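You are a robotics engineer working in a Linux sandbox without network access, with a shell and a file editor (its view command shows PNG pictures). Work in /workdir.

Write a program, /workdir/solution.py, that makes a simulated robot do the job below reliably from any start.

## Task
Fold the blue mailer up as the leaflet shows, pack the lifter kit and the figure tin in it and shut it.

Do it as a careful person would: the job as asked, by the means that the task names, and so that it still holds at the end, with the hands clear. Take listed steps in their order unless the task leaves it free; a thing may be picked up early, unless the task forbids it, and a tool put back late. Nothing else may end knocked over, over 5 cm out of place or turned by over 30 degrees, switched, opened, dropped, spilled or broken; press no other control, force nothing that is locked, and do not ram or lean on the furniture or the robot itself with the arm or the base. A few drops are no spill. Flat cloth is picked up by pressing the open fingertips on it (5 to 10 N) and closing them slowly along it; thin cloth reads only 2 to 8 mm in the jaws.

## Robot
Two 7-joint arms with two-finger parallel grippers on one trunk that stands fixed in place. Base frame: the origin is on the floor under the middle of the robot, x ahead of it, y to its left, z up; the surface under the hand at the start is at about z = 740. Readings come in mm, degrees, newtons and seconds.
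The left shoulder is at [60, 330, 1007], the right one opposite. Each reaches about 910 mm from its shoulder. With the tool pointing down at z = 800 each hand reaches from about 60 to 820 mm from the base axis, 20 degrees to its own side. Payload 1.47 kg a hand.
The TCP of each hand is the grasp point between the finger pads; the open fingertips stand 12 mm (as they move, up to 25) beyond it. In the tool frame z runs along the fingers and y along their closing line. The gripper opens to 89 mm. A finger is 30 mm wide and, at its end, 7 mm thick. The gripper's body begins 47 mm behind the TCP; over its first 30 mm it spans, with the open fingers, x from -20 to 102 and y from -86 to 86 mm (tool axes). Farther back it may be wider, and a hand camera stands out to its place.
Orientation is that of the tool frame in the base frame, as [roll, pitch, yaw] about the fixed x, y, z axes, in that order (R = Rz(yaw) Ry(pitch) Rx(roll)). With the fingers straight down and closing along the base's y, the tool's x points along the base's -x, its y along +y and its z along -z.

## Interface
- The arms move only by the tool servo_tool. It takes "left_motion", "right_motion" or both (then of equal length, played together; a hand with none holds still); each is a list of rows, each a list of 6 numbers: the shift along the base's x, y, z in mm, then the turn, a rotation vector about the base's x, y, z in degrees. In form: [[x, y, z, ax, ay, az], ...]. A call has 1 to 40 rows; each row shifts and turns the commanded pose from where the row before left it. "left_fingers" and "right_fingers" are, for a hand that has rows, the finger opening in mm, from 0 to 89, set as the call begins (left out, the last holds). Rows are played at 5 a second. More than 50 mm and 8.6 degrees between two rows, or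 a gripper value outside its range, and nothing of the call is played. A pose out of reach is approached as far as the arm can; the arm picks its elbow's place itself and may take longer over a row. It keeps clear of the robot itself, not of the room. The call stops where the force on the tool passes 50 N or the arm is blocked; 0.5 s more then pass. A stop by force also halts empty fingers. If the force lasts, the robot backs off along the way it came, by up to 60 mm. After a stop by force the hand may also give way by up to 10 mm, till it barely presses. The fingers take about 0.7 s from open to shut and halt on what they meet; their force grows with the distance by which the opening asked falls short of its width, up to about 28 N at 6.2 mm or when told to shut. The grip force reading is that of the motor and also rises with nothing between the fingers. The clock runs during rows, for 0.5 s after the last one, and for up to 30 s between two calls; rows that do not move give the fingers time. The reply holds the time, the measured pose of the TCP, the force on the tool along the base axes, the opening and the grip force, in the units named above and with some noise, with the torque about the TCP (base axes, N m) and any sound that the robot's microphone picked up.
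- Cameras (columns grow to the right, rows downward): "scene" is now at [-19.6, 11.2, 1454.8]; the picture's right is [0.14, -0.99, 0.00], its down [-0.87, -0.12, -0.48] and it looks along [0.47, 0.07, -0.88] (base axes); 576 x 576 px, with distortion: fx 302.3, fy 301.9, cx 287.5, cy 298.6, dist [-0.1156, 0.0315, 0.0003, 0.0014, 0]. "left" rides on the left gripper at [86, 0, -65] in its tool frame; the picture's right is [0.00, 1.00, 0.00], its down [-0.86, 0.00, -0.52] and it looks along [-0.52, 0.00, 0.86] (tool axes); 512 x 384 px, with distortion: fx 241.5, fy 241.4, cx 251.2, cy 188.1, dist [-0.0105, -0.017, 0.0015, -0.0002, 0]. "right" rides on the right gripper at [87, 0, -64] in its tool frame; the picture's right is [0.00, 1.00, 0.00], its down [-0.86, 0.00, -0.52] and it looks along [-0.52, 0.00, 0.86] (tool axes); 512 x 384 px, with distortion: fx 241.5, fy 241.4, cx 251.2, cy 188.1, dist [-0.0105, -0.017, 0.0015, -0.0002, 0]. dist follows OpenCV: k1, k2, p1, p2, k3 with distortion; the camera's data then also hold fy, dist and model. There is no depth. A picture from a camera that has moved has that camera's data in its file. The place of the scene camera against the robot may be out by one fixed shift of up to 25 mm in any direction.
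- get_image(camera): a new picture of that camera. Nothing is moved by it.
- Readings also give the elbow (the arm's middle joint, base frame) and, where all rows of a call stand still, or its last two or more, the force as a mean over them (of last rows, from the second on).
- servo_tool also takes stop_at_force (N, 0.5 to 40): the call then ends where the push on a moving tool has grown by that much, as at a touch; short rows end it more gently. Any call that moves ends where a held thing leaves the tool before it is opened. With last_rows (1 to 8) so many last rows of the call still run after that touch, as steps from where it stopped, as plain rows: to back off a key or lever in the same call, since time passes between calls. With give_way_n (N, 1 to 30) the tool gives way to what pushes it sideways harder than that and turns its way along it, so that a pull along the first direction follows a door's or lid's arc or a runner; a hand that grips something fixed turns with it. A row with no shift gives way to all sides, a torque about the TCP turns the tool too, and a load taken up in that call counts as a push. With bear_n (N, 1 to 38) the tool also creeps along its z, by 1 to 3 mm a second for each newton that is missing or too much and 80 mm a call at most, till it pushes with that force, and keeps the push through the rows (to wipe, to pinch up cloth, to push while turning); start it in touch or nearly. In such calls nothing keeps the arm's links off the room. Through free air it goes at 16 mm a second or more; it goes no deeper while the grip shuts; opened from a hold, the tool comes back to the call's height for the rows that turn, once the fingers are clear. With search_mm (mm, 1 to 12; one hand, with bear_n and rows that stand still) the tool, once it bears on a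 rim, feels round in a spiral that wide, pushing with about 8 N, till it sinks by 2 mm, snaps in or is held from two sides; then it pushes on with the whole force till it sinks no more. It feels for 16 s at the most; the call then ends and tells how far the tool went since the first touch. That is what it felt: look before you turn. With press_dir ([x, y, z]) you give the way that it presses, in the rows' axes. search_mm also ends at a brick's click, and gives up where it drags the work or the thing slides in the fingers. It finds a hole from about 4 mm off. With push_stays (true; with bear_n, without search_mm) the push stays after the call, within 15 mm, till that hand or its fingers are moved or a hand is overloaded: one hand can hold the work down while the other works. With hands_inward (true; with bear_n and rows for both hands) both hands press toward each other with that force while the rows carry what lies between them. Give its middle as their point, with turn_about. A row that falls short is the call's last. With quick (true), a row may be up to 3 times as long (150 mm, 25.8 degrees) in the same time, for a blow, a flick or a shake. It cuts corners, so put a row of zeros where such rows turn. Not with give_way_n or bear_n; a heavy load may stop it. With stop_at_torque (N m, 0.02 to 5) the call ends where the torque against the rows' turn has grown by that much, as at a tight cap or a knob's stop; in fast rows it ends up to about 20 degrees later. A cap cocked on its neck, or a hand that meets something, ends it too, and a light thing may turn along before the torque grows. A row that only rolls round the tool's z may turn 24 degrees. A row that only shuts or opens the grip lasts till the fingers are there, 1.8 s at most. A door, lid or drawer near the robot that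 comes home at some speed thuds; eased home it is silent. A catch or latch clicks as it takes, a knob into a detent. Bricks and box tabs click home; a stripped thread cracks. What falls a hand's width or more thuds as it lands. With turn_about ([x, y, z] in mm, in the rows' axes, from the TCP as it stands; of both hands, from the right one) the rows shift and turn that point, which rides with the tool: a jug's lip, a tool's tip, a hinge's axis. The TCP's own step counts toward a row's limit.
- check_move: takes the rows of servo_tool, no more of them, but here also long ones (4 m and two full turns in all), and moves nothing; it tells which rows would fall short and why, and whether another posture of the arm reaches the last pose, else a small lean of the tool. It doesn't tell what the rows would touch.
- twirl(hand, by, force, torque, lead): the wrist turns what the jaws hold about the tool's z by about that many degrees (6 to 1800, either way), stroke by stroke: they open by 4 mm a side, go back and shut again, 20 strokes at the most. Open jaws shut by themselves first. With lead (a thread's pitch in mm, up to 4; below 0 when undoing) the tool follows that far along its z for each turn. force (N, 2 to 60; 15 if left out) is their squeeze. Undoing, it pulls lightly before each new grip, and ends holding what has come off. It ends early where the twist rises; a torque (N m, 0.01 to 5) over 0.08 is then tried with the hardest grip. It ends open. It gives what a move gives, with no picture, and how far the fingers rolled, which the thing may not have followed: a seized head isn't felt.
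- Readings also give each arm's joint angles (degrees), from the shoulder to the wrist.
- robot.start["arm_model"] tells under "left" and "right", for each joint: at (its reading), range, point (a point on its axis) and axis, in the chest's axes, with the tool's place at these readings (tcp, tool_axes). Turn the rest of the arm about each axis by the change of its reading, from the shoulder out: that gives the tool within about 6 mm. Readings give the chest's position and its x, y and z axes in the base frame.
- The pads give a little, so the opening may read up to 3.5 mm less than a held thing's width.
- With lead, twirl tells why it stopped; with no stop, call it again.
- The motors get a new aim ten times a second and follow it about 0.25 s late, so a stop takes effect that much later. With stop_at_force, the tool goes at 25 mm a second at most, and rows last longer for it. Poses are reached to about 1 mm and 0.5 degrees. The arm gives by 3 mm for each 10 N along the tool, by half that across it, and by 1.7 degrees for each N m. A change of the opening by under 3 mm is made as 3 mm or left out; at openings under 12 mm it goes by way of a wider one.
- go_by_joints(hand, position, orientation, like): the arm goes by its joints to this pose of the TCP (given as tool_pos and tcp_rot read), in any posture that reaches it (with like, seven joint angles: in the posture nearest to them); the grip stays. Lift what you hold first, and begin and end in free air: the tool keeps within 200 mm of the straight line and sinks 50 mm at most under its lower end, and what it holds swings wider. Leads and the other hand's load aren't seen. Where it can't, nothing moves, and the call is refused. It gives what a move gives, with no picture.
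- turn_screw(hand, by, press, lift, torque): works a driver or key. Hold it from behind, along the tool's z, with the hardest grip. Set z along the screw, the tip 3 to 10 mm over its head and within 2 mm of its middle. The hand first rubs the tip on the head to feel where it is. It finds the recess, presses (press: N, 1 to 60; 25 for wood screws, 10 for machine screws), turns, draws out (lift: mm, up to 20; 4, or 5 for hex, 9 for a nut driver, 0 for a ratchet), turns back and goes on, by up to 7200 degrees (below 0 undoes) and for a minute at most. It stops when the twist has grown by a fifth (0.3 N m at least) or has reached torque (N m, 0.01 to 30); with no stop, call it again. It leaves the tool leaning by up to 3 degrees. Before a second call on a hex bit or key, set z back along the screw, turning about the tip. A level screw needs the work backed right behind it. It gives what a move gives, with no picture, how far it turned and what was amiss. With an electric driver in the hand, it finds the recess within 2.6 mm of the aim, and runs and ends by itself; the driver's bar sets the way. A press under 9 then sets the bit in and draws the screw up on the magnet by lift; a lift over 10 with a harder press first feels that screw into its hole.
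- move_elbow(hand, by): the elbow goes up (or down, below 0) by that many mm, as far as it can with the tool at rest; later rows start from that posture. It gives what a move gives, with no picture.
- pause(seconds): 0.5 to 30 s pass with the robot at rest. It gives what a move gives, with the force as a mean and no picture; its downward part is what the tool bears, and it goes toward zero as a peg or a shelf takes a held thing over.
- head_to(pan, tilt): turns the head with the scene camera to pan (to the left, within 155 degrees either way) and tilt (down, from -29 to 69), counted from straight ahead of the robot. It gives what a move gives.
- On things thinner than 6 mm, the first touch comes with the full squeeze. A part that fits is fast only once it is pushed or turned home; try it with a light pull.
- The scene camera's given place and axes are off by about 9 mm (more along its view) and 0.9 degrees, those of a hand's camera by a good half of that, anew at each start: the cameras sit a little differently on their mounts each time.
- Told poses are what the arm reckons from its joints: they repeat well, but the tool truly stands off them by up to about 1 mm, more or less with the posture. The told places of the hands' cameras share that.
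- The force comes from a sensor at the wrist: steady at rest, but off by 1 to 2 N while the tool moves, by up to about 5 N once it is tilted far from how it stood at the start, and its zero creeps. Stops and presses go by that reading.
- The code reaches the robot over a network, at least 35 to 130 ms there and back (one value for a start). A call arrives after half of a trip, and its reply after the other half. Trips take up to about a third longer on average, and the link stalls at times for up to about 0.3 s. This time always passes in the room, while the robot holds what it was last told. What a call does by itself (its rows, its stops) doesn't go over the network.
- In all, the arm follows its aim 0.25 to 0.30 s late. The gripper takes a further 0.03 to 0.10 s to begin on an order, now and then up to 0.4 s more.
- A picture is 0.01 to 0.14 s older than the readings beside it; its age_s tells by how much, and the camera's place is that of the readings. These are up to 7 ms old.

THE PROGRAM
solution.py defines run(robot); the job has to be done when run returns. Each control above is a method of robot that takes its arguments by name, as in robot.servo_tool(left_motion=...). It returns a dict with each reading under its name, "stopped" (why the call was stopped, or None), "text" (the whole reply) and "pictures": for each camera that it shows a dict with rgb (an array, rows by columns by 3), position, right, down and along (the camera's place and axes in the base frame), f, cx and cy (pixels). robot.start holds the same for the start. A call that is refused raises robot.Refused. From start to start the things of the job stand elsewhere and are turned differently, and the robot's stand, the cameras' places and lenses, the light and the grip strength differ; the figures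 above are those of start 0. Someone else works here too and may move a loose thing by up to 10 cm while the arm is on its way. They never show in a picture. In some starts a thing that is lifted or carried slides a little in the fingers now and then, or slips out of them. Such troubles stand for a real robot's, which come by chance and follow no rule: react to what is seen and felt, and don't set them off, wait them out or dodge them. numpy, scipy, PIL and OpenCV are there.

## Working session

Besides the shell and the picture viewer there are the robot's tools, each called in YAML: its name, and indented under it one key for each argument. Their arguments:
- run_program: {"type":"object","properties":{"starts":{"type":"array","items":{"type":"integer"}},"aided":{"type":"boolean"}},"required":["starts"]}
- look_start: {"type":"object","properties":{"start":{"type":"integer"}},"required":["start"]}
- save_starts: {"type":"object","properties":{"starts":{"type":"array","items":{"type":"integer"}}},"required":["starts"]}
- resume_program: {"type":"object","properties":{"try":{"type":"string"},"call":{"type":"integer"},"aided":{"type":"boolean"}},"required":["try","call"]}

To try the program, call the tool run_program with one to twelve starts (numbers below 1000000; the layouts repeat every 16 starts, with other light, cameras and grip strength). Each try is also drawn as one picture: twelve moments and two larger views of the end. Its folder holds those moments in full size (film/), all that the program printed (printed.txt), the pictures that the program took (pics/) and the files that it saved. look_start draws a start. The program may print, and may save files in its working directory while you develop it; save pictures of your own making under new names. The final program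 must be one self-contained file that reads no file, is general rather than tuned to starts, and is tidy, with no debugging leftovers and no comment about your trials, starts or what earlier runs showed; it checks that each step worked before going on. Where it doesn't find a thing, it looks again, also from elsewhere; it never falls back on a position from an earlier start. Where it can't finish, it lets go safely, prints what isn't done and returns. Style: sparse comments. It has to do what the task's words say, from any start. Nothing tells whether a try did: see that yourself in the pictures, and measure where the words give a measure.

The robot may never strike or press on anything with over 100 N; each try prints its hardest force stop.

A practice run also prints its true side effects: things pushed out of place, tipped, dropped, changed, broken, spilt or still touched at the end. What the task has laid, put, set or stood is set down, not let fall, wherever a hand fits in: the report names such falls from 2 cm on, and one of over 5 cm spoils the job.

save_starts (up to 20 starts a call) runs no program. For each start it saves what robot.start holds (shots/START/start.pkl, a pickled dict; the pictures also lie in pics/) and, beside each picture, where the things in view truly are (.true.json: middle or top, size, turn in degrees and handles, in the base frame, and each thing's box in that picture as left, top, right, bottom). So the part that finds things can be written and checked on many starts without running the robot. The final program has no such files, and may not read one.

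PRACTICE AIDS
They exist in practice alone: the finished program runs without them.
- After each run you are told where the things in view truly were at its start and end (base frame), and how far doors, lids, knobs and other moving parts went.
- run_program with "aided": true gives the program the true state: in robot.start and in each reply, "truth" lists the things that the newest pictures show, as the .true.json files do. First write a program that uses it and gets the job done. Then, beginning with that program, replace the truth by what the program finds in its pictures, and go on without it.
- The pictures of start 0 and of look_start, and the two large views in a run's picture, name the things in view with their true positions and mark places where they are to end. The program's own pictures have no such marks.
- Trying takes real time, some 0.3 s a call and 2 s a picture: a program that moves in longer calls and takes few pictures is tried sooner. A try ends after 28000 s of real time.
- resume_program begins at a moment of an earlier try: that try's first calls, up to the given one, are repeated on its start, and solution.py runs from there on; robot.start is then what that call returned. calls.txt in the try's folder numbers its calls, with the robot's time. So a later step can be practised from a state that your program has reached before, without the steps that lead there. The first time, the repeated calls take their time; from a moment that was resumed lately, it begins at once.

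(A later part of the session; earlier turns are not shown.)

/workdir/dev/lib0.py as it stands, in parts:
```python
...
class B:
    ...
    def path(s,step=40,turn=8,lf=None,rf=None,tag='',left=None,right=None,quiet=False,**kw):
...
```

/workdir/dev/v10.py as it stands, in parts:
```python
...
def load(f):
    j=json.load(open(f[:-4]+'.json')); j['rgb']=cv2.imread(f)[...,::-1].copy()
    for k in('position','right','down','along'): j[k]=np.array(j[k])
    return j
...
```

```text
truly, parts that move: blue mailer front wall turns from 90 (shut) to 0 (open) degrees: 0 at the start, -17.9 to 146.1 on the way, 89.3 at the end; blue mailer left front ear turns from 90 (shut) to 0 (open) degrees: -0 at the start, -21.9 to 153.8 on the way, 90 at the end; blue mailer left outer wall turns from 90 (shut) to 0 (open) degrees: -0 at the start, -0 to 90.4 on the way, 89.6 at the end; blue mailer left wall top turns from 90 (shut) to 0 (open) degrees: -0 at the start, -0 to 96.9 on the way, 91.2 at the end; blue mailer right front ear turns from 90 (shut) to 0 (open) degrees: -0 at the start, -21.9 to 155.6 on the way, 89.4 at the end; blue mailer back wall turns from 90 (shut) to 0 (open) degrees: -0 at the start, -0 to 143.4 on the way, 91.1 at the end; blue mailer left inner wall turns from 90 (shut) to 0 (open) degrees: -0 at the start, -0 to 108.5 on the way, 88.1 at the end; blue mailer left back ear turns from 90 (shut) to 0 (open) degrees: 0 at the start, -15.6 to 152.6 on the way, 89.4 at the end

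start 422: the program ran to its end; ended at 700 s after 419 calls; force stops 0; side effects: none; picture: runs/072_start422/film.png
truly, at the start (base frame, mm): blue mailer middle [370.0, 131.0, 741.0], turned -78.0 degrees; lifter kit middle [507.0, -256.0, 759.0], turned -118.0 degrees; blue mailer inside top [374.0, 132.0, 743.0], turned -78.0 degrees; figure tin middle [421.0, -204.0, 758.0], turned -125.0 degrees; swap goods board middle [464.0, -230.0, 745.0], turned -121.0 degrees; blue mailer right inner wall middle [408.0, -54.0, 741.0], turned to -0.0 degrees (shut 90.0, open 0.0); blue mailer right wall top middle [401.0, -21.0, 741.0], turned to -0.0 degrees (shut 90.0, open 0.0); blue mailer back wall middle [451.0, 148.0, 741.0], turned to -0.0 degrees (shut 90.0, open 0.0); blue mailer left back ear middle [428.0, 253.0, 741.0], turned to 0.0 degrees (shut 90.0, open 0.0); blue mailer right outer wall middle [394.0, 13.0, 741.0], turned to -0.0 degrees (shut 90.0, open 0.0); blue mailer left outer wall middle [346.0, 248.0, 741.0], turned to -0.0 degrees (shut 90.0, open 0.0); blue mailer lid middle [531.0, 164.0, 741.0], turned to -0.0 degrees (shut 90.0, open 0.0); blue mailer left lid wing middle [511.0, 262.0, 741.0], turned to 0.0 degrees (shut 90.0, open 0.0); blue mailer left wall top middle [339.0, 282.0, 741.0], turned to -0.0 degrees (shut 90.0, open 0.0); blue mailer right front ear middle [312.0, 9.0, 741.0], turned to -0.0 degrees (shut 90.0, open 0.0); blue mailer right back ear middle [472.0, 42.0, 741.0], turned to 0.0 degrees (shut 90.0, open 0.0)
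truly, at the end (base frame, mm): blue mailer left wall top middle [406.0, 235.0, 804.0], turned to 92.5 degrees (shut 90.0, open 0.0); blue mailer right wall top middle [411.0, 64.0, 804.0], turned to 91.8 degrees (shut 90.0, open 0.0); blue mailer left lid wing middle [408.0, 227.0, 779.0], turned to 90.0 degrees (shut 90.0, open 0.0); blue mailer left outer wall middle [406.0, 238.0, 773.0], turned to 89.6 degrees (shut 90.0, open 0.0); blue mailer right lid wing middle [412.0, 73.0, 779.0], turned to 89.8 degrees (shut 90.0, open 0.0); blue mailer right outer wall middle [411.0, 61.0, 773.0], turned to 89.6 degrees (shut 90.0, open 0.0); blue mailer left inner wall middle [406.0, 231.0, 774.0], turned to 86.8 degrees (shut 90.0, open 0.0); blue mailer right inner wall middle [410.0, 68.0, 774.0], turned to 87.6 degrees (shut 90.0, open 0.0); blue mailer lid middle [409.0, 150.0, 802.0], turned to 91.2 degrees (shut 90.0, open 0.0); blue mailer tuck flap middle [359.0, 148.0, 772.0], turned to 88.4 degrees (shut 90.0, open 0.0); blue mailer front wall middle [356.0, 148.0, 773.0], turned to 89.2 degrees (shut 90.0, open 0.0); blue mailer back wall middle [459.0, 151.0, 773.0], turned to 91.1 degrees (shut 90.0, open 0.0); swap goods board middle [464.0, -230.0, 745.0], turned -121.0 degrees; mailer leaflet middle [743.0, 82.0, 873.0], turned -96.0 degrees
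truly, parts that move: blue mailer right inner wall turns from 90 (shut) to 0 (open) degrees: -0 at the start, -0 to 109.2 on the way, 87.6 at the end; blue mailer right wall top turns from 90 (shut) to 0 (open) degrees: -0 at the start, -0 to 99.2 on the way, 91.8 at the end; blue mailer back wall turns from 90 (shut) to 0 (open) degrees: -0 at the start, -0 to 143.6 on the way, 91.1 at the end; blue mailer left back ear turns from 90 (shut) to 0 (open) degrees: 0 at the start, -15.9 to 153.6 on the way, 89.4 at the end; blue mailer right outer wall turns from 90 (shut) to 0 (open) degrees: -0 at the start, -0 to 90.4 on the way, 89.6 at the end; blue mailer left outer wall turns from 90 (shut) to 0 (open) degrees: -0 at the start, -0 to 90.4 on the way, 89.6 at the end; blue mailer lid turns from 90 (shut) to 0 (open) degrees: -0 at the start, -102.4 to 91.5 on the way, 91.2 at the end; blue mailer left lid wing turns from 90 (shut) to 0 (open) degrees: 0 at the start, 0 to 157.9 on the way, 90 at the end

start 423: the program ran to its end; ended at 713 s after 459 calls; force stops 0; side effects: none; picture: runs/072_start423/film.png
truly, at the start (base frame, mm): blue mailer middle [316.0, 176.0, 741.0], turned -95.0 degrees; lifter kit middle [426.0, -217.0, 759.0], turned 106.0 degrees; blue mailer inside top [320.0, 176.0, 743.0], turned -95.0 degrees; figure tin middle [524.0, -196.0, 758.0], turned 99.0 degrees; swap goods board middle [475.0, -206.0, 745.0], turned 103.0 degrees; blue mailer right lid wing middle [470.0, 61.0, 741.0], turned to 0.0 degrees (shut 90.0, open 0.0); blue mailer right inner wall middle [298.0, -12.0, 741.0], turned to -0.0 degrees (shut 90.0, open 0.0); blue mailer right back ear middle [387.0, 61.0, 741.0], turned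 to 0.0 degrees (shut 90.0, open 0.0); blue mailer right wall top middle [302.0, 22.0, 741.0], turned to -0.0 degrees (shut 90.0, open 0.0); blue mailer back wall middle [399.0, 168.0, 741.0], turned to -0.0 degrees (shut 90.0, open 0.0); blue mailer left back ear middle [408.0, 276.0, 741.0], turned to 0.0 degrees (shut 90.0, open 0.0); blue mailer lid middle [480.0, 161.0, 741.0], turned to -0.0 degrees (shut 90.0, open 0.0); blue mailer left lid wing middle [489.0, 260.0, 741.0], turned to 0.0 degrees (shut 90.0, open 0.0); blue mailer right outer wall middle [305.0, 57.0, 741.0], turned to -0.0 degrees (shut 90.0, open 0.0); blue mailer left outer wall middle [328.0, 296.0, 741.0], turned to -0.0 degrees (shut 90.0, open 0.0); blue mailer left wall top middle [331.0, 330.0, 741.0], turned to -0.0 degrees (shut 90.0, open 0.0)
truly, at the end (base frame, mm): blue mailer left wall top middle [404.0, 226.0, 804.0], turned to 91.6 degrees (shut 90.0, open 0.0); blue mailer right wall top middle [409.0, 56.0, 804.0], turned to 90.7 degrees (shut 90.0, open 0.0); blue mailer left outer wall middle [404.0, 230.0, 773.0], turned to 89.6 degrees (shut 90.0, open 0.0); blue mailer left lid wing middle [405.0, 218.0, 779.0], turned to 90.9 degrees (shut 90.0, open 0.0); blue mailer right lid wing middle [410.0, 64.0, 779.0], turned to 89.0 degrees (shut 90.0, open 0.0); blue mailer right outer wall middle [409.0, 53.0, 773.0], turned to 89.6 degrees (shut 90.0, open 0.0); blue mailer left inner wall middle [404.0, 222.0, 774.0], turned to 87.8 degrees (shut 90.0, open 0.0); blue mailer right inner wall middle [409.0, 60.0, 774.0], turned to 88.7 degrees (shut 90.0, open 0.0); blue mailer lid middle [407.0, 141.0, 802.0], turned to 91.2 degrees (shut 90.0, open 0.0); blue mailer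 front wall middle [354.0, 140.0, 773.0], turned to 89.3 degrees (shut 90.0, open 0.0); blue mailer tuck flap middle [357.0, 140.0, 772.0], turned to 88.4 degrees (shut 90.0, open 0.0); swap goods board middle [475.0, -206.0, 745.0], turned 103.0 degrees; blue mailer back wall middle [457.0, 143.0, 773.0], turned to 91.1 degrees (shut 90.0, open 0.0); mailer leaflet middle [732.0, 227.0, 873.0], turned -76.0 degrees
truly, parts that move: blue mailer right lid wing turns from 90 (shut) to 0 (open) degrees: 0 at the start, 0 to 155.6 on the way, 89 at the end; blue mailer right inner wall turns from 90 (shut) to 0 (open) degrees: -0 at the start, -0 to 108.7 on the way, 88.7 at the end; blue mailer right back ear turns from 90 (shut) to 0 (open) degrees: 0 at the start, -16.3 to 154.1 on the way, 89.4 at the end; blue mailer right wall top turns from 90 (shut) to 0 (open) degrees: -0 at the start, -0 to 99.1 on the way, 90.7 at the end; blue mailer back wall turns from 90 (shut) to 0 (open) degrees: -0 at the start, -0 to 143.7 on the way, 91.1 at the end; blue mailer left back ear turns from 90 (shut) to 0 (open) degrees: 0 at the start, -16.3 to 153.8 on the way, 89.4 at the end; blue mailer lid turns from 90 (shut) to 0 (open) degrees: -0 at the start, -101.5 to 91.5 on the way, 91.2 at the end; blue mailer left lid wing turns from 90 (shut) to 0 (open) degrees: 0 at the start, 0 to 159.3 on the way, 90.9 at the end
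Trouble: the fingers do not fit round the lifter kit

start 424: the program ran to its end; ended at 726 s after 441 calls; force stops 0; side effects: none; picture: runs/072_start424/film.png
truly, at the start (base frame, mm): blue mailer middle [369.0, 71.0, 741.0], turned -116.0 degrees; lifter kit middle [434.0, -287.0, 759.0], turned 78.0 degrees; blue mailer inside top [373.0, 70.0, 743.0], turned -116.0 degrees; figure tin middle [530.0, -313.0, 758.0], turned 71.0 degrees; blue mailer left lid wing middle [561.0, 91.0, 741.0], turned to 0.0 degrees (shut 90.0, open 0.0); blue mailer left back ear middle [489.0, 133.0, 741.0], turned to 0.0 degrees (shut 90.0, open 0.0); blue mailer lid middle [518.0, 0.0, 741.0], turned to -0.0 degrees (shut 90.0, open 0.0); blue mailer back wall middle [444.0, 35.0, 741.0], turned to -0.0 degrees (shut 90.0, open 0.0); blue mailer left outer wall middle [421.0, 180.0, 741.0], turned to -0.0 degrees (shut 90.0, open 0.0); blue mailer tuck flap middle [588.0, -33.0, 741.0], turned to -0.0 degrees (shut 90.0, open 0.0); blue mailer left wall top middle [436.0, 211.0, 741.0], turned to -0.0 degrees (shut 90.0, open 0.0); blue mailer left inner wall middle [451.0, 242.0, 741.0], turned to -0.0 degrees (shut 90.0, open 0.0); blue mailer right lid wing middle [474.0, -90.0, 741.0], turned to 0.0 degrees (shut 90.0, open 0.0); blue mailer right back ear middle [396.0, -61.0, 741.0], turned to 0.0 degrees (shut 90.0, open 0.0); mailer leaflet middle [772.0, -6.0, 873.0], turned -88.0 degrees; blue mailer left front ear middle [342.0, 204.0, 741.0], turned to -0.0 degrees (shut 90.0, open 0.0)
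truly, at the end (base frame, mm): blue mailer left wall top middle [409.0, 216.0, 804.0], turned to 94.2 degrees (shut 90.0, open 0.0); blue mailer right wall top middle [415.0, 45.0, 805.0], turned to 90.2 degrees (shut 90.0, open 0.0); blue mailer left lid wing middle [411.0, 208.0, 779.0], turned to 90.2 degrees (shut 90.0, open 0.0); blue mailer left outer wall middle [409.0, 219.0, 773.0], turned to 89.6 degrees (shut 90.0, open 0.0); blue mailer right outer wall middle [416.0, 42.0, 773.0], turned to 89.6 degrees (shut 90.0, open 0.0); blue mailer right lid wing middle [417.0, 54.0, 779.0], turned to 90.6 degrees (shut 90.0, open 0.0); blue mailer left inner wall middle [409.0, 212.0, 773.0], turned to 85.1 degrees (shut 90.0, open 0.0); blue mailer right inner wall middle [415.0, 49.0, 774.0], turned to 89.1 degrees (shut 90.0, open 0.0); blue mailer lid middle [413.0, 131.0, 802.0], turned to 91.2 degrees (shut 90.0, open 0.0); blue mailer front wall middle [360.0, 129.0, 773.0], turned to 89.3 degrees (shut 90.0, open 0.0); blue mailer back wall middle [463.0, 133.0, 773.0], turned to 91.1 degrees (shut 90.0, open 0.0); swap goods board middle [482.0, -300.0, 745.0], turned 75.0 degrees; mailer leaflet middle [773.0, -6.0, 873.0], turned -88.0 degrees
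truly, parts that move: blue mailer left lid wing turns from 90 (shut) to 0 (open) degrees: 0 at the start, 0 to 158.5 on the way, 90.2 at the end; blue mailer left back ear turns from 90 (shut) to 0 (open) degrees: 0 at the start, -13.1 to 154 on the way, 89.4 at the end; blue mailer lid turns from 90 (shut) to 0 (open) degrees: -0 at the start, -101.5 to 91.5 on the way, 91.2 at the end; blue mailer back wall turns from 90 (shut) to 0 (open) degrees: -0 at the start, -0 to 142.5 on the way, 91.1 at the end; blue mailer left outer wall turns from 90 (shut) to 0 (open) degrees: -0 at the start, -0 to 90.4 on the way, 89.6 at the end; blue mailer tuck flap turns from 90 (shut) to 0 (open) degrees: -0 at the start, -1.8 to 134.5 on the way, 88.4 at the end; blue mailer left wall top turns from 90 (shut) to 0 (open) degrees: -0 at the start, -0 to 98 on the way, 94.2 at the end; blue mailer left inner wall turns from 90 (shut) to 0 (open) degrees: -0 at the start, -0 to 108.7 on the way, 85.1 at the end

start 425: the program ran to its end; ended at 697 s after 418 calls; force stops 0; side effects: none; picture: runs/072_start425/film.png
truly, at the start (base frame, mm): blue mailer middle [391.0, 98.0, 741.0], turned -96.0 degrees; lifter kit middle [457.0, -238.0, 759.0], turned 113.0 degrees; blue mailer inside top [395.0, 98.0, 743.0], turned -96.0 degrees; figure tin middle [551.0, -204.0, 758.0], turned 106.0 degrees; swap goods board middle [504.0, -221.0, 745.0], turned 110.0 degrees; blue mailer right inner wall middle [372.0, -90.0, 741.0], turned to -0.0 degrees (shut 90.0, open 0.0); blue mailer right wall top middle [375.0, -56.0, 741.0], turned to -0.0 degrees (shut 90.0, open 0.0); blue mailer right back ear middle [461.0, -17.0, 741.0], turned to 0.0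 degrees (shut 90.0, open 0.0); blue mailer right lid wing middle [544.0, -18.0, 741.0], turned to 0.0 degrees (shut 90.0, open 0.0); blue mailer right outer wall middle [379.0, -21.0, 741.0], turned to -0.0 degrees (shut 90.0, open 0.0); blue mailer left outer wall middle [403.0, 218.0, 741.0], turned to -0.0 degrees (shut 90.0, open 0.0); blue mailer left back ear middle [483.0, 197.0, 741.0], turned to 0.0 degrees (shut 90.0, open 0.0); blue mailer left wall top middle [406.0, 252.0, 741.0], turned to -0.0 degrees (shut 90.0, open 0.0); blue mailer back wall middle [473.0, 90.0, 741.0], turned to -0.0 degrees (shut 90.0, open 0.0); blue mailer left inner wall middle [410.0, 286.0, 741.0], turned to -0.0 degrees (shut 90.0, open 0.0); blue mailer left front ear middle [320.0, 213.0, 741.0], turned to -0.0 degrees (shut 90.0, open 0.0)
truly, at the end (base frame, mm): blue mailer left wall top middle [412.0, 216.0, 804.0], turned to 94.2 degrees (shut 90.0, open 0.0); blue mailer right wall top middle [422.0, 46.0, 805.0], turned to 89.7 degrees (shut 90.0, open 0.0); blue mailer left lid wing middle [414.0, 208.0, 780.0], turned to 90.6 degrees (shut 90.0, open 0.0); blue mailer left outer wall middle [412.0, 220.0, 773.0], turned to 89.6 degrees (shut 90.0, open 0.0); blue mailer right outer wall middle [423.0, 43.0, 773.0], turned to 89.6 degrees (shut 90.0, open 0.0); blue mailer right lid wing middle [423.0, 55.0, 780.0], turned to 90.4 degrees (shut 90.0, open 0.0); blue mailer left inner wall middle [412.0, 213.0, 773.0], turned to 85.1 degrees (shut 90.0, open 0.0); blue mailer right inner wall middle [422.0, 50.0, 774.0], turned to 89.7 degrees (shut 90.0, open 0.0); blue mailer lid middle [417.0, 131.0, 803.0], turned to 91.0 degrees (shut 90.0, open 0.0);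 blue mailer front wall middle [365.0, 128.0, 773.0], turned to 89.3 degrees (shut 90.0, open 0.0); blue mailer back wall middle [468.0, 134.0, 773.0], turned to 91.1 degrees (shut 90.0, open 0.0); swap goods board middle [504.0, -221.0, 745.0], turned 110.0 degrees
truly, parts that move: blue mailer right inner wall turns from 90 (shut) to 0 (open) degrees: -0 at the start, -0 to 109.3 on the way, 89.7 at the end; blue mailer right wall top turns from 90 (shut) to 0 (open) degrees: -0 at the start, -0 to 99.1 on the way, 89.7 at the end; blue mailer right back ear turns from 90 (shut) to 0 (open) degrees: 0 at the start, -17.5 to 153.8 on the way, 89.4 at the end; blue mailer right lid wing turns from 90 (shut) to 0 (open) degrees: 0 at the start, 0 to 157.4 on the way, 90.4 at the end; blue mailer right outer wall turns from 90 (shut) to 0 (open) degrees: -0 at the start, -0 to 90.4 on the way, 89.6 at the end; blue mailer left outer wall turns from 90 (shut) to 0 (open) degrees: -0 at the start, -0 to 90.4 on the way, 89.6 at the end; blue mailer left back ear turns from 90 (shut) to 0 (open) degrees: 0 at the start, -17.5 to 153.2 on the way, 89.4 at the end; blue mailer left wall top turns from 90 (shut) to 0 (open) degrees: -0 at the start, -0 to 97.6 on the way, 94.2 at the end
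Trouble: stopped in row 8 (right hand): the held thing left the tool; the commanded pose is now the measured one

start 426: the program ran to its end; ended at 746 s after 425 calls; force stops 0; side effects: none; picture: runs/072_start426/film.png
truly, at the start (base frame, mm): blue mailer middle [357.0, 179.0, 741.0], turned -124.0 degrees; lifter kit middle [467.0, -132.0, 759.0], turned 11.0 degrees; blue mailer inside top [360.0, 177.0, 743.0], turned -124.0 degrees; figure tin middle [481.0, -231.0, 758.0], turned 4.0 degrees; swap goods board middle [474.0, -182.0, 745.0], turned 8.0 degrees; blue mailer right lid wing middle [436.0, 4.0, 741.0], turned to 0.0 degrees (shut 90.0, open 0.0); blue mailer back wall middle [425.0, 132.0, 741.0], turned to -0.0 degrees (shut 90.0, open 0.0); blue mailer left back ear middle [485.0, 222.0, 741.0], turned to 0.0 degrees (shut 90.0, open 0.0); blue mailer left outer wall middle [424.0, 278.0, 741.0], turned to -0.0 degrees (shut 90.0, open 0.0); blue mailer lid middle [492.0, 86.0, 741.0], turned to -0.0 degrees (shut 90.0, open 0.0); blue mailer left lid wing middle [549.0, 169.0, 741.0], turned to 0.0 degrees (shut 90.0, open 0.0); blue mailer left wall top middle [444.0, 307.0, 741.0], turned to -0.0 degrees (shut 90.0, open 0.0); blue mailer right back ear middle [363.0, 44.0, 741.0], turned to 0.0 degrees (shut 90.0, open 0.0); blue mailer front wall middle [288.0, 226.0, 741.0], turned to 0.0 degrees (shut 90.0, open 0.0); blue mailer left front ear middle [350.0, 314.0, 741.0], turned to -0.0 degrees (shut 90.0, open 0.0); blue mailer left inner wall middle [463.0, 335.0, 741.0], turned to -0.0 degrees (shut 90.0, open 0.0)
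truly, at the end (base frame, mm): blue mailer right wall top middle [413.0, 109.0, 805.0], turned to 88.7 degrees (shut 90.0, open 0.0); blue mailer left wall top middle [422.0, 279.0, 804.0], turned to 90.8 degrees (shut 90.0, open 0.0); blue mailer right outer wall middle [413.0, 106.0, 773.0], turned to 89.6 degrees (shut 90.0, open 0.0); blue mailer right lid wing middle [415.0, 118.0, 779.0], turned to 92.8 degrees (shut 90.0, open 0.0); blue mailer left lid wing middle [423.0, 271.0, 779.0], turned to 89.2 degrees (shut 90.0, open 0.0); blue mailer left outer wall middle [422.0, 283.0, 773.0], turned to 89.6 degrees (shut 90.0, open 0.0); blue mailer right inner wall middle [413.0, 113.0, 774.0], turned to 90.6 degrees (shut 90.0, open 0.0); blue mailer left inner wall middle [421.0, 275.0, 774.0], turned to 88.6 degrees (shut 90.0, open 0.0); blue mailer lid middle [418.0, 194.0, 802.0], turned to 91.3 degrees (shut 90.0, open 0.0); blue mailer front wall middle [366.0, 197.0, 773.0], turned to 89.3 degrees (shut 90.0, open 0.0); blue mailer back wall middle [468.0, 192.0, 773.0], turned to 91.1 degrees (shut 90.0, open 0.0); swap goods board middle [474.0, -182.0, 745.0], turned 8.0 degrees; mailer leaflet middle [726.0, 246.0, 873.0], turned -88.0 degrees
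truly, parts that move: blue mailer right lid wing turns from 90 (shut) to 0 (open) degrees: 0 at the start, 0 to 161.7 on the way, 92.8 at the end; blue mailer back wall turns from 90 (shut) to 0 (open) degrees: -0 at the start, -0 to 143.5 on the way, 91.1 at the end; blue mailer left back ear turns from 90 (shut) to 0 (open) degrees: 0 at the start, -15.3 to 154.9 on the way, 90 at the end; blue mailer left outer wall turns from 90 (shut) to 0 (open) degrees: -0 at the start, -0 to 90.4 on the way, 89.6 at the end; blue mailer lid turns from 90 (shut) to 0 (open) degrees: -0 at the start, -100.8 to 91.5 on the way, 91.3 at the end; blue mailer left lid wing turns from 90 (shut) to 0 (open) degrees: 0 at the start, 0 to 156.6 on the way, 89.2 at the end; blue mailer left wall top turns from 90 (shut) to 0 (open) degrees: -0 at the start, -0 to 95.7 on the way, 90.8 at the end; blue mailer right back ear turns from 90 (shut) to 0 (open) degrees: 0 at the start, -15.3 to 156 on the way, 89.4 at the end

start 427: the program ran to its end; ended at 686 s after 407 calls; force stops 0; side effects: none; picture: runs/072_start427/film.png
truly, at the start (base frame, mm): blue mailer middle [442.0, 231.0, 741.0], turned -87.0 degrees; lifter kit middle [441.0, -126.0, 759.0], turned 41.0 degrees; blue mailer inside top [446.0, 231.0, 743.0], turned -87.0 degrees; figure tin middle [502.0, -205.0, 758.0], turned 34.0 degrees; blue mailer left outer wall middle [435.0, 351.0, 741.0], turned to -0.0 degrees (shut 90.0, open 0.0); blue mailer left front ear middle [355.0, 334.0, 741.0], turned to -0.0 degrees (shut 90.0, open 0.0); blue mailer front wall middle [359.0, 227.0, 741.0], turned to 0.0 degrees (shut 90.0, open 0.0); blue mailer left wall top middle [434.0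, 386.0, 741.0], turned to -0.0 degrees (shut 90.0, open 0.0); blue mailer left back ear middle [517.0, 343.0, 741.0], turned to 0.0 degrees (shut 90.0, open 0.0); blue mailer back wall middle [525.0, 235.0, 741.0], turned to -0.0 degrees (shut 90.0, open 0.0); blue mailer left inner wall middle [432.0, 419.0, 741.0], turned to -0.0 degrees (shut 90.0, open 0.0); swap goods board middle [472.0, -166.0, 745.0], turned 38.0 degrees; blue mailer right front ear middle [366.0, 119.0, 741.0], turned to -0.0 degrees (shut 90.0, open 0.0); blue mailer right outer wall middle [448.0, 111.0, 741.0], turned to -0.0 degrees (shut 90.0, open 0.0); blue mailer left lid wing middle [600.0, 339.0, 741.0], turned to 0.0 degrees (shut 90.0, open 0.0); blue mailer right back ear middle [529.0, 128.0, 741.0], turned to 0.0 degrees (shut 90.0, open 0.0)
truly, at the end (base frame, mm): blue mailer left wall top middle [412.0, 284.0, 804.0], turned to 92.9 degrees (shut 90.0, open 0.0); blue mailer right wall top middle [412.0, 114.0, 805.0], turned to 88.7 degrees (shut 90.0, open 0.0); blue mailer left outer wall middle [412.0, 287.0, 773.0], turned to 89.6 degrees (shut 90.0, open 0.0); blue mailer left lid wing middle [413.0, 276.0, 779.0], turned to 90.3 degrees (shut 90.0, open 0.0); blue mailer right outer wall middle [412.0, 110.0, 773.0], turned to 89.6 degrees (shut 90.0, open 0.0); blue mailer right lid wing middle [413.0, 122.0, 779.0], turned to 91.0 degrees (shut 90.0, open 0.0); blue mailer left inner wall middle [412.0, 280.0, 774.0], turned to 86.4 degrees (shut 90.0, open 0.0); blue mailer right inner wall middle [412.0, 117.0, 774.0], turned to 90.6 degrees (shut 90.0, open 0.0); blue mailer lid middle [412.0, 199.0, 802.0], turned to 91.3 degrees (shut 90.0, open 0.0);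 blue mailer front wall middle [360.0, 199.0, 773.0], turned to 89.3 degrees (shut 90.0, open 0.0); blue mailer tuck flap middle [363.0, 199.0, 772.0], turned to 88.3 degrees (shut 90.0, open 0.0); blue mailer back wall middle [463.0, 199.0, 773.0], turned to 91.1 degrees (shut 90.0, open 0.0); swap goods board middle [472.0, -166.0, 745.0], turned 38.0 degrees
truly, parts that move: blue mailer left outer wall turns from 90 (shut) to 0 (open) degrees: -0 at the start, -0 to 90.4 on the way, 89.6 at the end; blue mailer left front ear turns from 90 (shut) to 0 (open) degrees: -0 at the start, -22.6 to 154.6 on the way, 90 at the end; blue mailer front wall turns from 90 (shut) to 0 (open) degrees: 0 at the start, -19 to 146.4 on the way, 89.3 at the end; blue mailer left wall top turns from 90 (shut) to 0 (open) degrees: -0 at the start, -0 to 97.2 on the way, 92.9 at the end; blue mailer left back ear turns from 90 (shut) to 0 (open) degrees: 0 at the start, -14.9 to 154.4 on the way, 89.4 at the end; blue mailer back wall turns from 90 (shut) to 0 (open) degrees: -0 at the start, -0 to 143.3 on the way, 91.1 at the end; blue mailer left inner wall turns from 90 (shut) to 0 (open) degrees: -0 at the start, -0 to 108.4 on the way, 86.4 at the end; blue mailer right front ear turns from 90 (shut) to 0 (open) degrees: -0 at the start, -22.6 to 154.6 on the way, 89.4 at the end
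```

```bash
cd /workdir; for d in runs/072_*; do echo "$d: $(cat $d/printed.txt | tr '\n' '|')"; done; cmp solution.py runs/072_start416/solution.py && echo same; ls runs/072_start425/film; grep -n -i "left the\|thud" runs/072_start425/calls.txt | cut -c1-250; cat dev/mont.py
```

```text
runs/072_start416: 
runs/072_start417: 
runs/072_start418: 
runs/072_start419: 
runs/072_start420: 
runs/072_start421: 
runs/072_start422: 
runs/072_start423: Trouble: the fingers do not fit round the lifter kit|
runs/072_start424: 
runs/072_start425: Trouble: stopped in row 8 (right hand): the held thing left the tool; the commanded pose is now the measured one|
runs/072_start426: 
runs/072_start427: 
same
00_0s.png
01_52s.png
02_98s.png
03_167s.png
04_246s.png
05_356s.png
06_400s.png
07_463s.png
08_522s.png
09_596s.png
10_658s.png
11_697s.png
import sys
from PIL import Image, ImageDraw
import os
def mont(files,out,cols=2,scale=1.0,rot=0,crop=None):
    ims=[]
    for f in files:
        im=Image.open(f).convert('RGB')
        if crop: im=im.crop(crop)
        if rot: im=im.rotate(rot,expand=True)
        im=im.resize((int(im.width*scale),int(im.height*scale)),Image.LANCZOS)
        ImageDraw.Draw(im).text((3,3),os.path.basename(f),fill=(255,255,0))
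        ims.append(im)
    W=max(i.width for i in ims);H=max(i.height for i in ims)
    rows=(len(ims)+cols-1)//cols
    M=Image.new('RGB',(W*cols,H*rows))
    for i,im in enumerate(ims): M.paste(im,((i%cols)*W,(i//cols)*H))
    M.save(out)
if __name__=='__main__':
    import argparse
    a=argparse.ArgumentParser(); a.add_argument('files',nargs='+'); a.add_argument('-o',default='/tmp/m.png'); a.add_argument('-c',type=int,default=2); a.add_argument('-s',type=float,default=1); a.add_argument('-r',type=float,default=0); a.add_argument('--crop',type=int,nargs=4)
    x=a.parse_args(); mont(x.files,x.o,x.c,x.s,x.r,x.crop)
```

View /workdir/runs/072_start425/film.png

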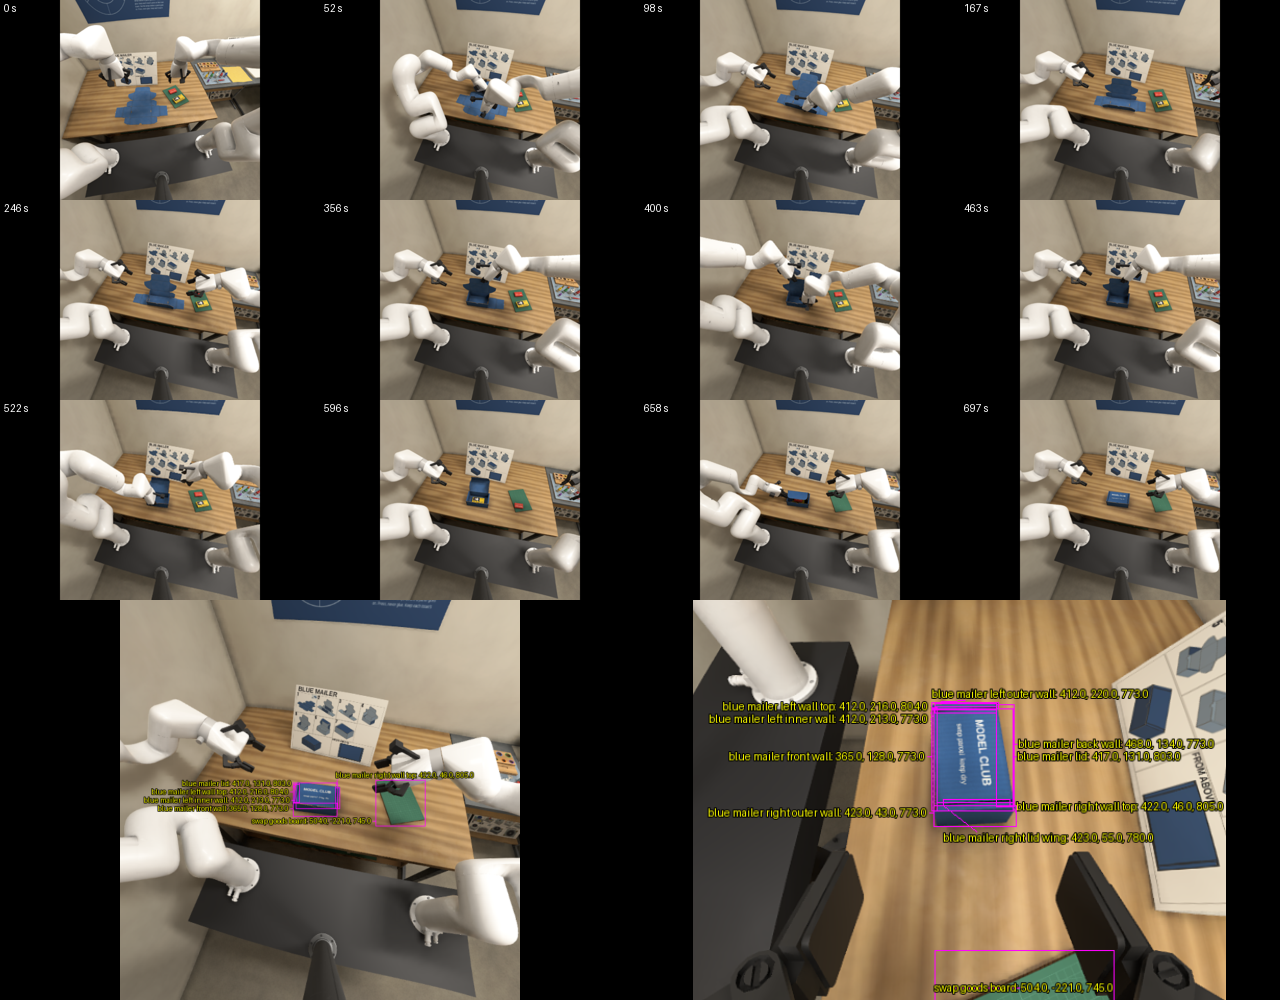

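```bash
cd /workdir; python3 - <<'E'
import glob,os,json,numpy as np
from PIL import Image,ImageDraw
M=Image.new('RGB',(6*260,4*240))
for i,d in enumerate(sorted(glob.glob('runs/072_*'))):
    r=sorted(glob.glob(d+'/pics/*_right.png')); l=sorted(glob.glob(d+'/pics/*_left.png'))
    # the right camera's picture just before the left hand holds the corner, and its last one
    for j,f in enumerate((r[-4],r[-1])):
        im=Image.open(f).convert('RGB').crop((126,20,386,260)); ImageDraw.Draw(im).text((3,3),d[-3:]+' '+os.path.basename(f),fill=(255,255,0))
        k=2*i+j; M.paste(im,(k%6*260,k//6*240))
M.save('/tmp/m.png')
E
ls runs/072_start423/pics | grep png | tail -52 | tr '\n' ' '; echo; ls runs/072_start425/pics | grep png | tail -40 | tr '\n' ' '; echo; sed -n '335,362p' runs/072_start425/calls.txt | cut -c1-170
```

```text
341_scene.png 343_left.png 344_right.png 345_scene.png 349_left.png 350_right.png 351_scene.png 362_left.png 363_right.png 364_scene.png 366_left.png 367_right.png 368_scene.png 383_left.png 384_right.png 385_scene.png 387_right.png 388_right.png 390_right.png 397_left.png 398_right.png 399_scene.png 404_left.png 405_right.png 406_scene.png 407_right.png 408_left.png 411_scene.png 414_right.png 415_right.png 417_right.png 422_right.png 430_left.png 431_right.png 432_scene.png 433_right.png 435_right.png 437_right.png 442_right.png 450_left.png 451_right.png 452_scene.png 453_right.png 459_left.png 460_right.png 461_scene.png 468_left.png 469_right.png 470_scene.png 492_left.png 493_right.png 494_scene.png 
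320_scene.png 335_left.png 336_right.png 337_scene.png 339_right.png 340_right.png 342_right.png 347_right.png 356_left.png 357_right.png 358_scene.png 359_right.png 361_right.png 363_right.png 368_right.png 375_left.png 376_right.png 377_scene.png 382_left.png 383_right.png 384_scene.png 385_right.png 386_left.png 389_scene.png 392_right.png 394_right.png 399_right.png 407_left.png 408_right.png 409_scene.png 410_right.png 416_left.png 417_right.png 418_scene.png 425_left.png 426_right.png 427_scene.png 449_left.png 450_right.png 451_scene.png 
335 574.7 s servo_tool
336 574.8 s get_image
337 576.9 s servo_tool
338 579.8 s servo_tool
339 581.7 s servo_tool
340 583.7 s servo_tool
341 585.4 s go_by_joints
342 586.4 s servo_tool
343 586.5 s get_image
344 586.6 s get_image
345 586.8 s get_image
346 589.6 s servo_tool
347 590.5 s go_by_joints
348 591.3 s go_by_joints
349 592.1 s servo_tool
350 592.2 s get_image
351 592.4 s get_image
352 592.5 s get_image
353 592.6 s get_image
354 592.8 s get_image
355 594.9 s go_by_joints
356 596.0 s head_to
357 596.2 s get_image
358 597.4 s head_to
359 599.2 s servo_tool
360 599.3 s get_image
361 600.5 s servo_tool
362 600.6 s get_image
```

View /tmp/m.png

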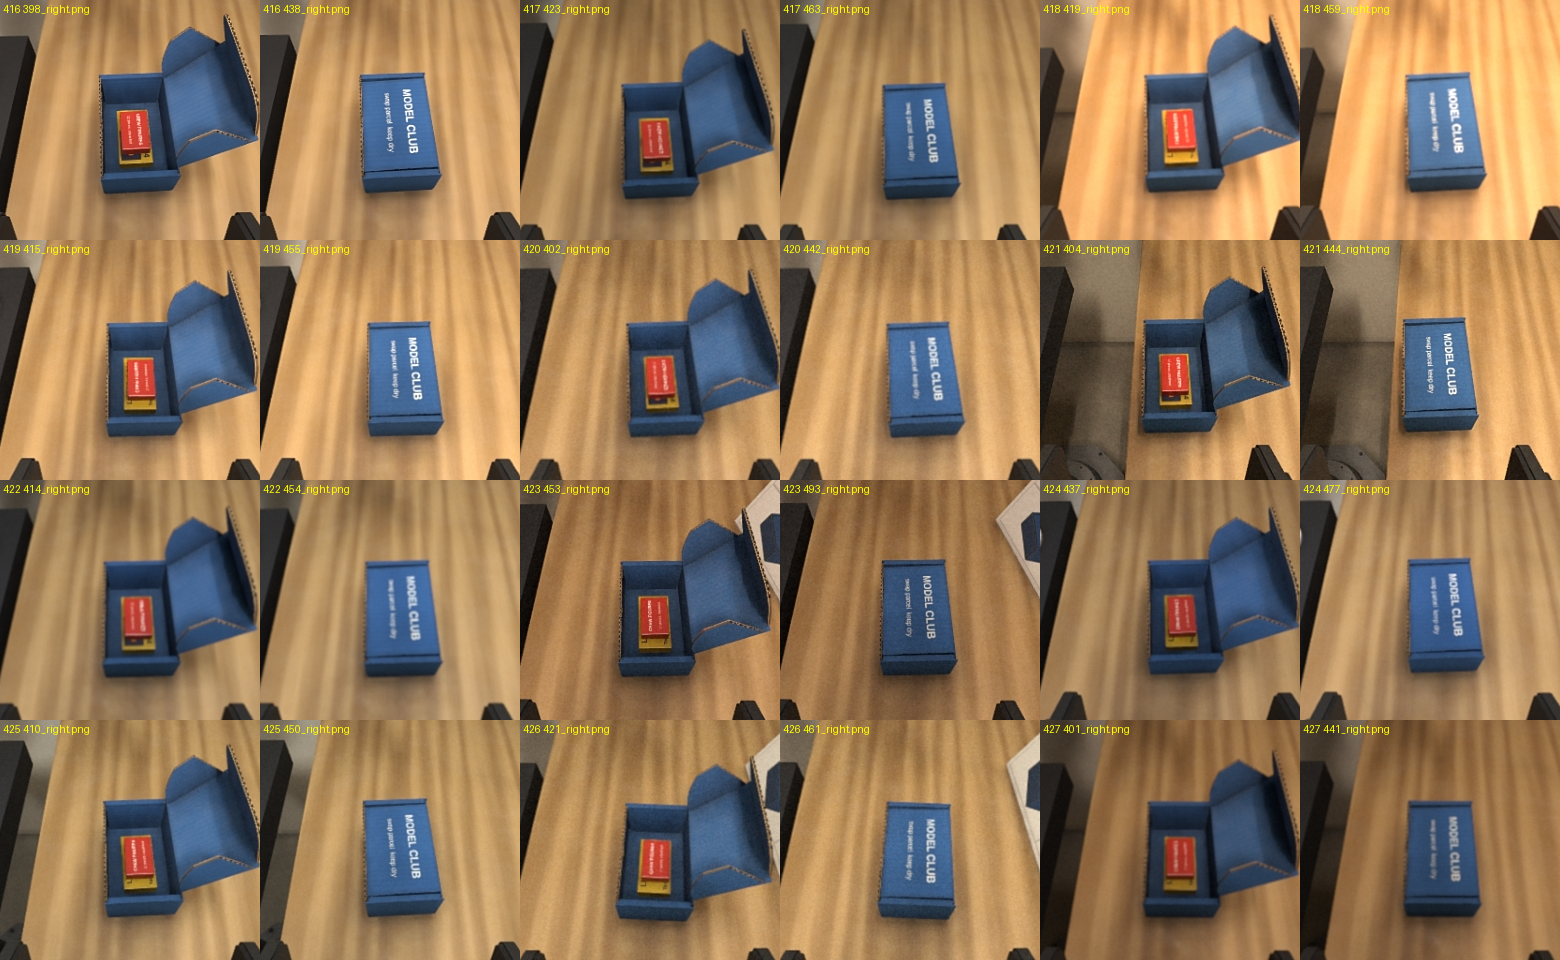

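```bash
cd /workdir; P=runs/072_start423/pics; Q=runs/072_start425/pics; python3 dev/mont.py $P/387_right.png $P/390_right.png $P/417_right.png $Q/363_right.png $Q/368_right.png $Q/394_right.png -c 3 -s 0.7 -o /tmp/m.png; python3 - <<'E'
import json
for f in ('runs/072_start423/pics/390_right','runs/072_start423/pics/417_right'):
    print(f,json.load(open(f+'.json'))['position'])
E
```

```text
runs/072_start423/pics/390_right [403.6, -133.8, 904.7]
runs/072_start423/pics/417_right [437.1, -137.1, 905.1]
```

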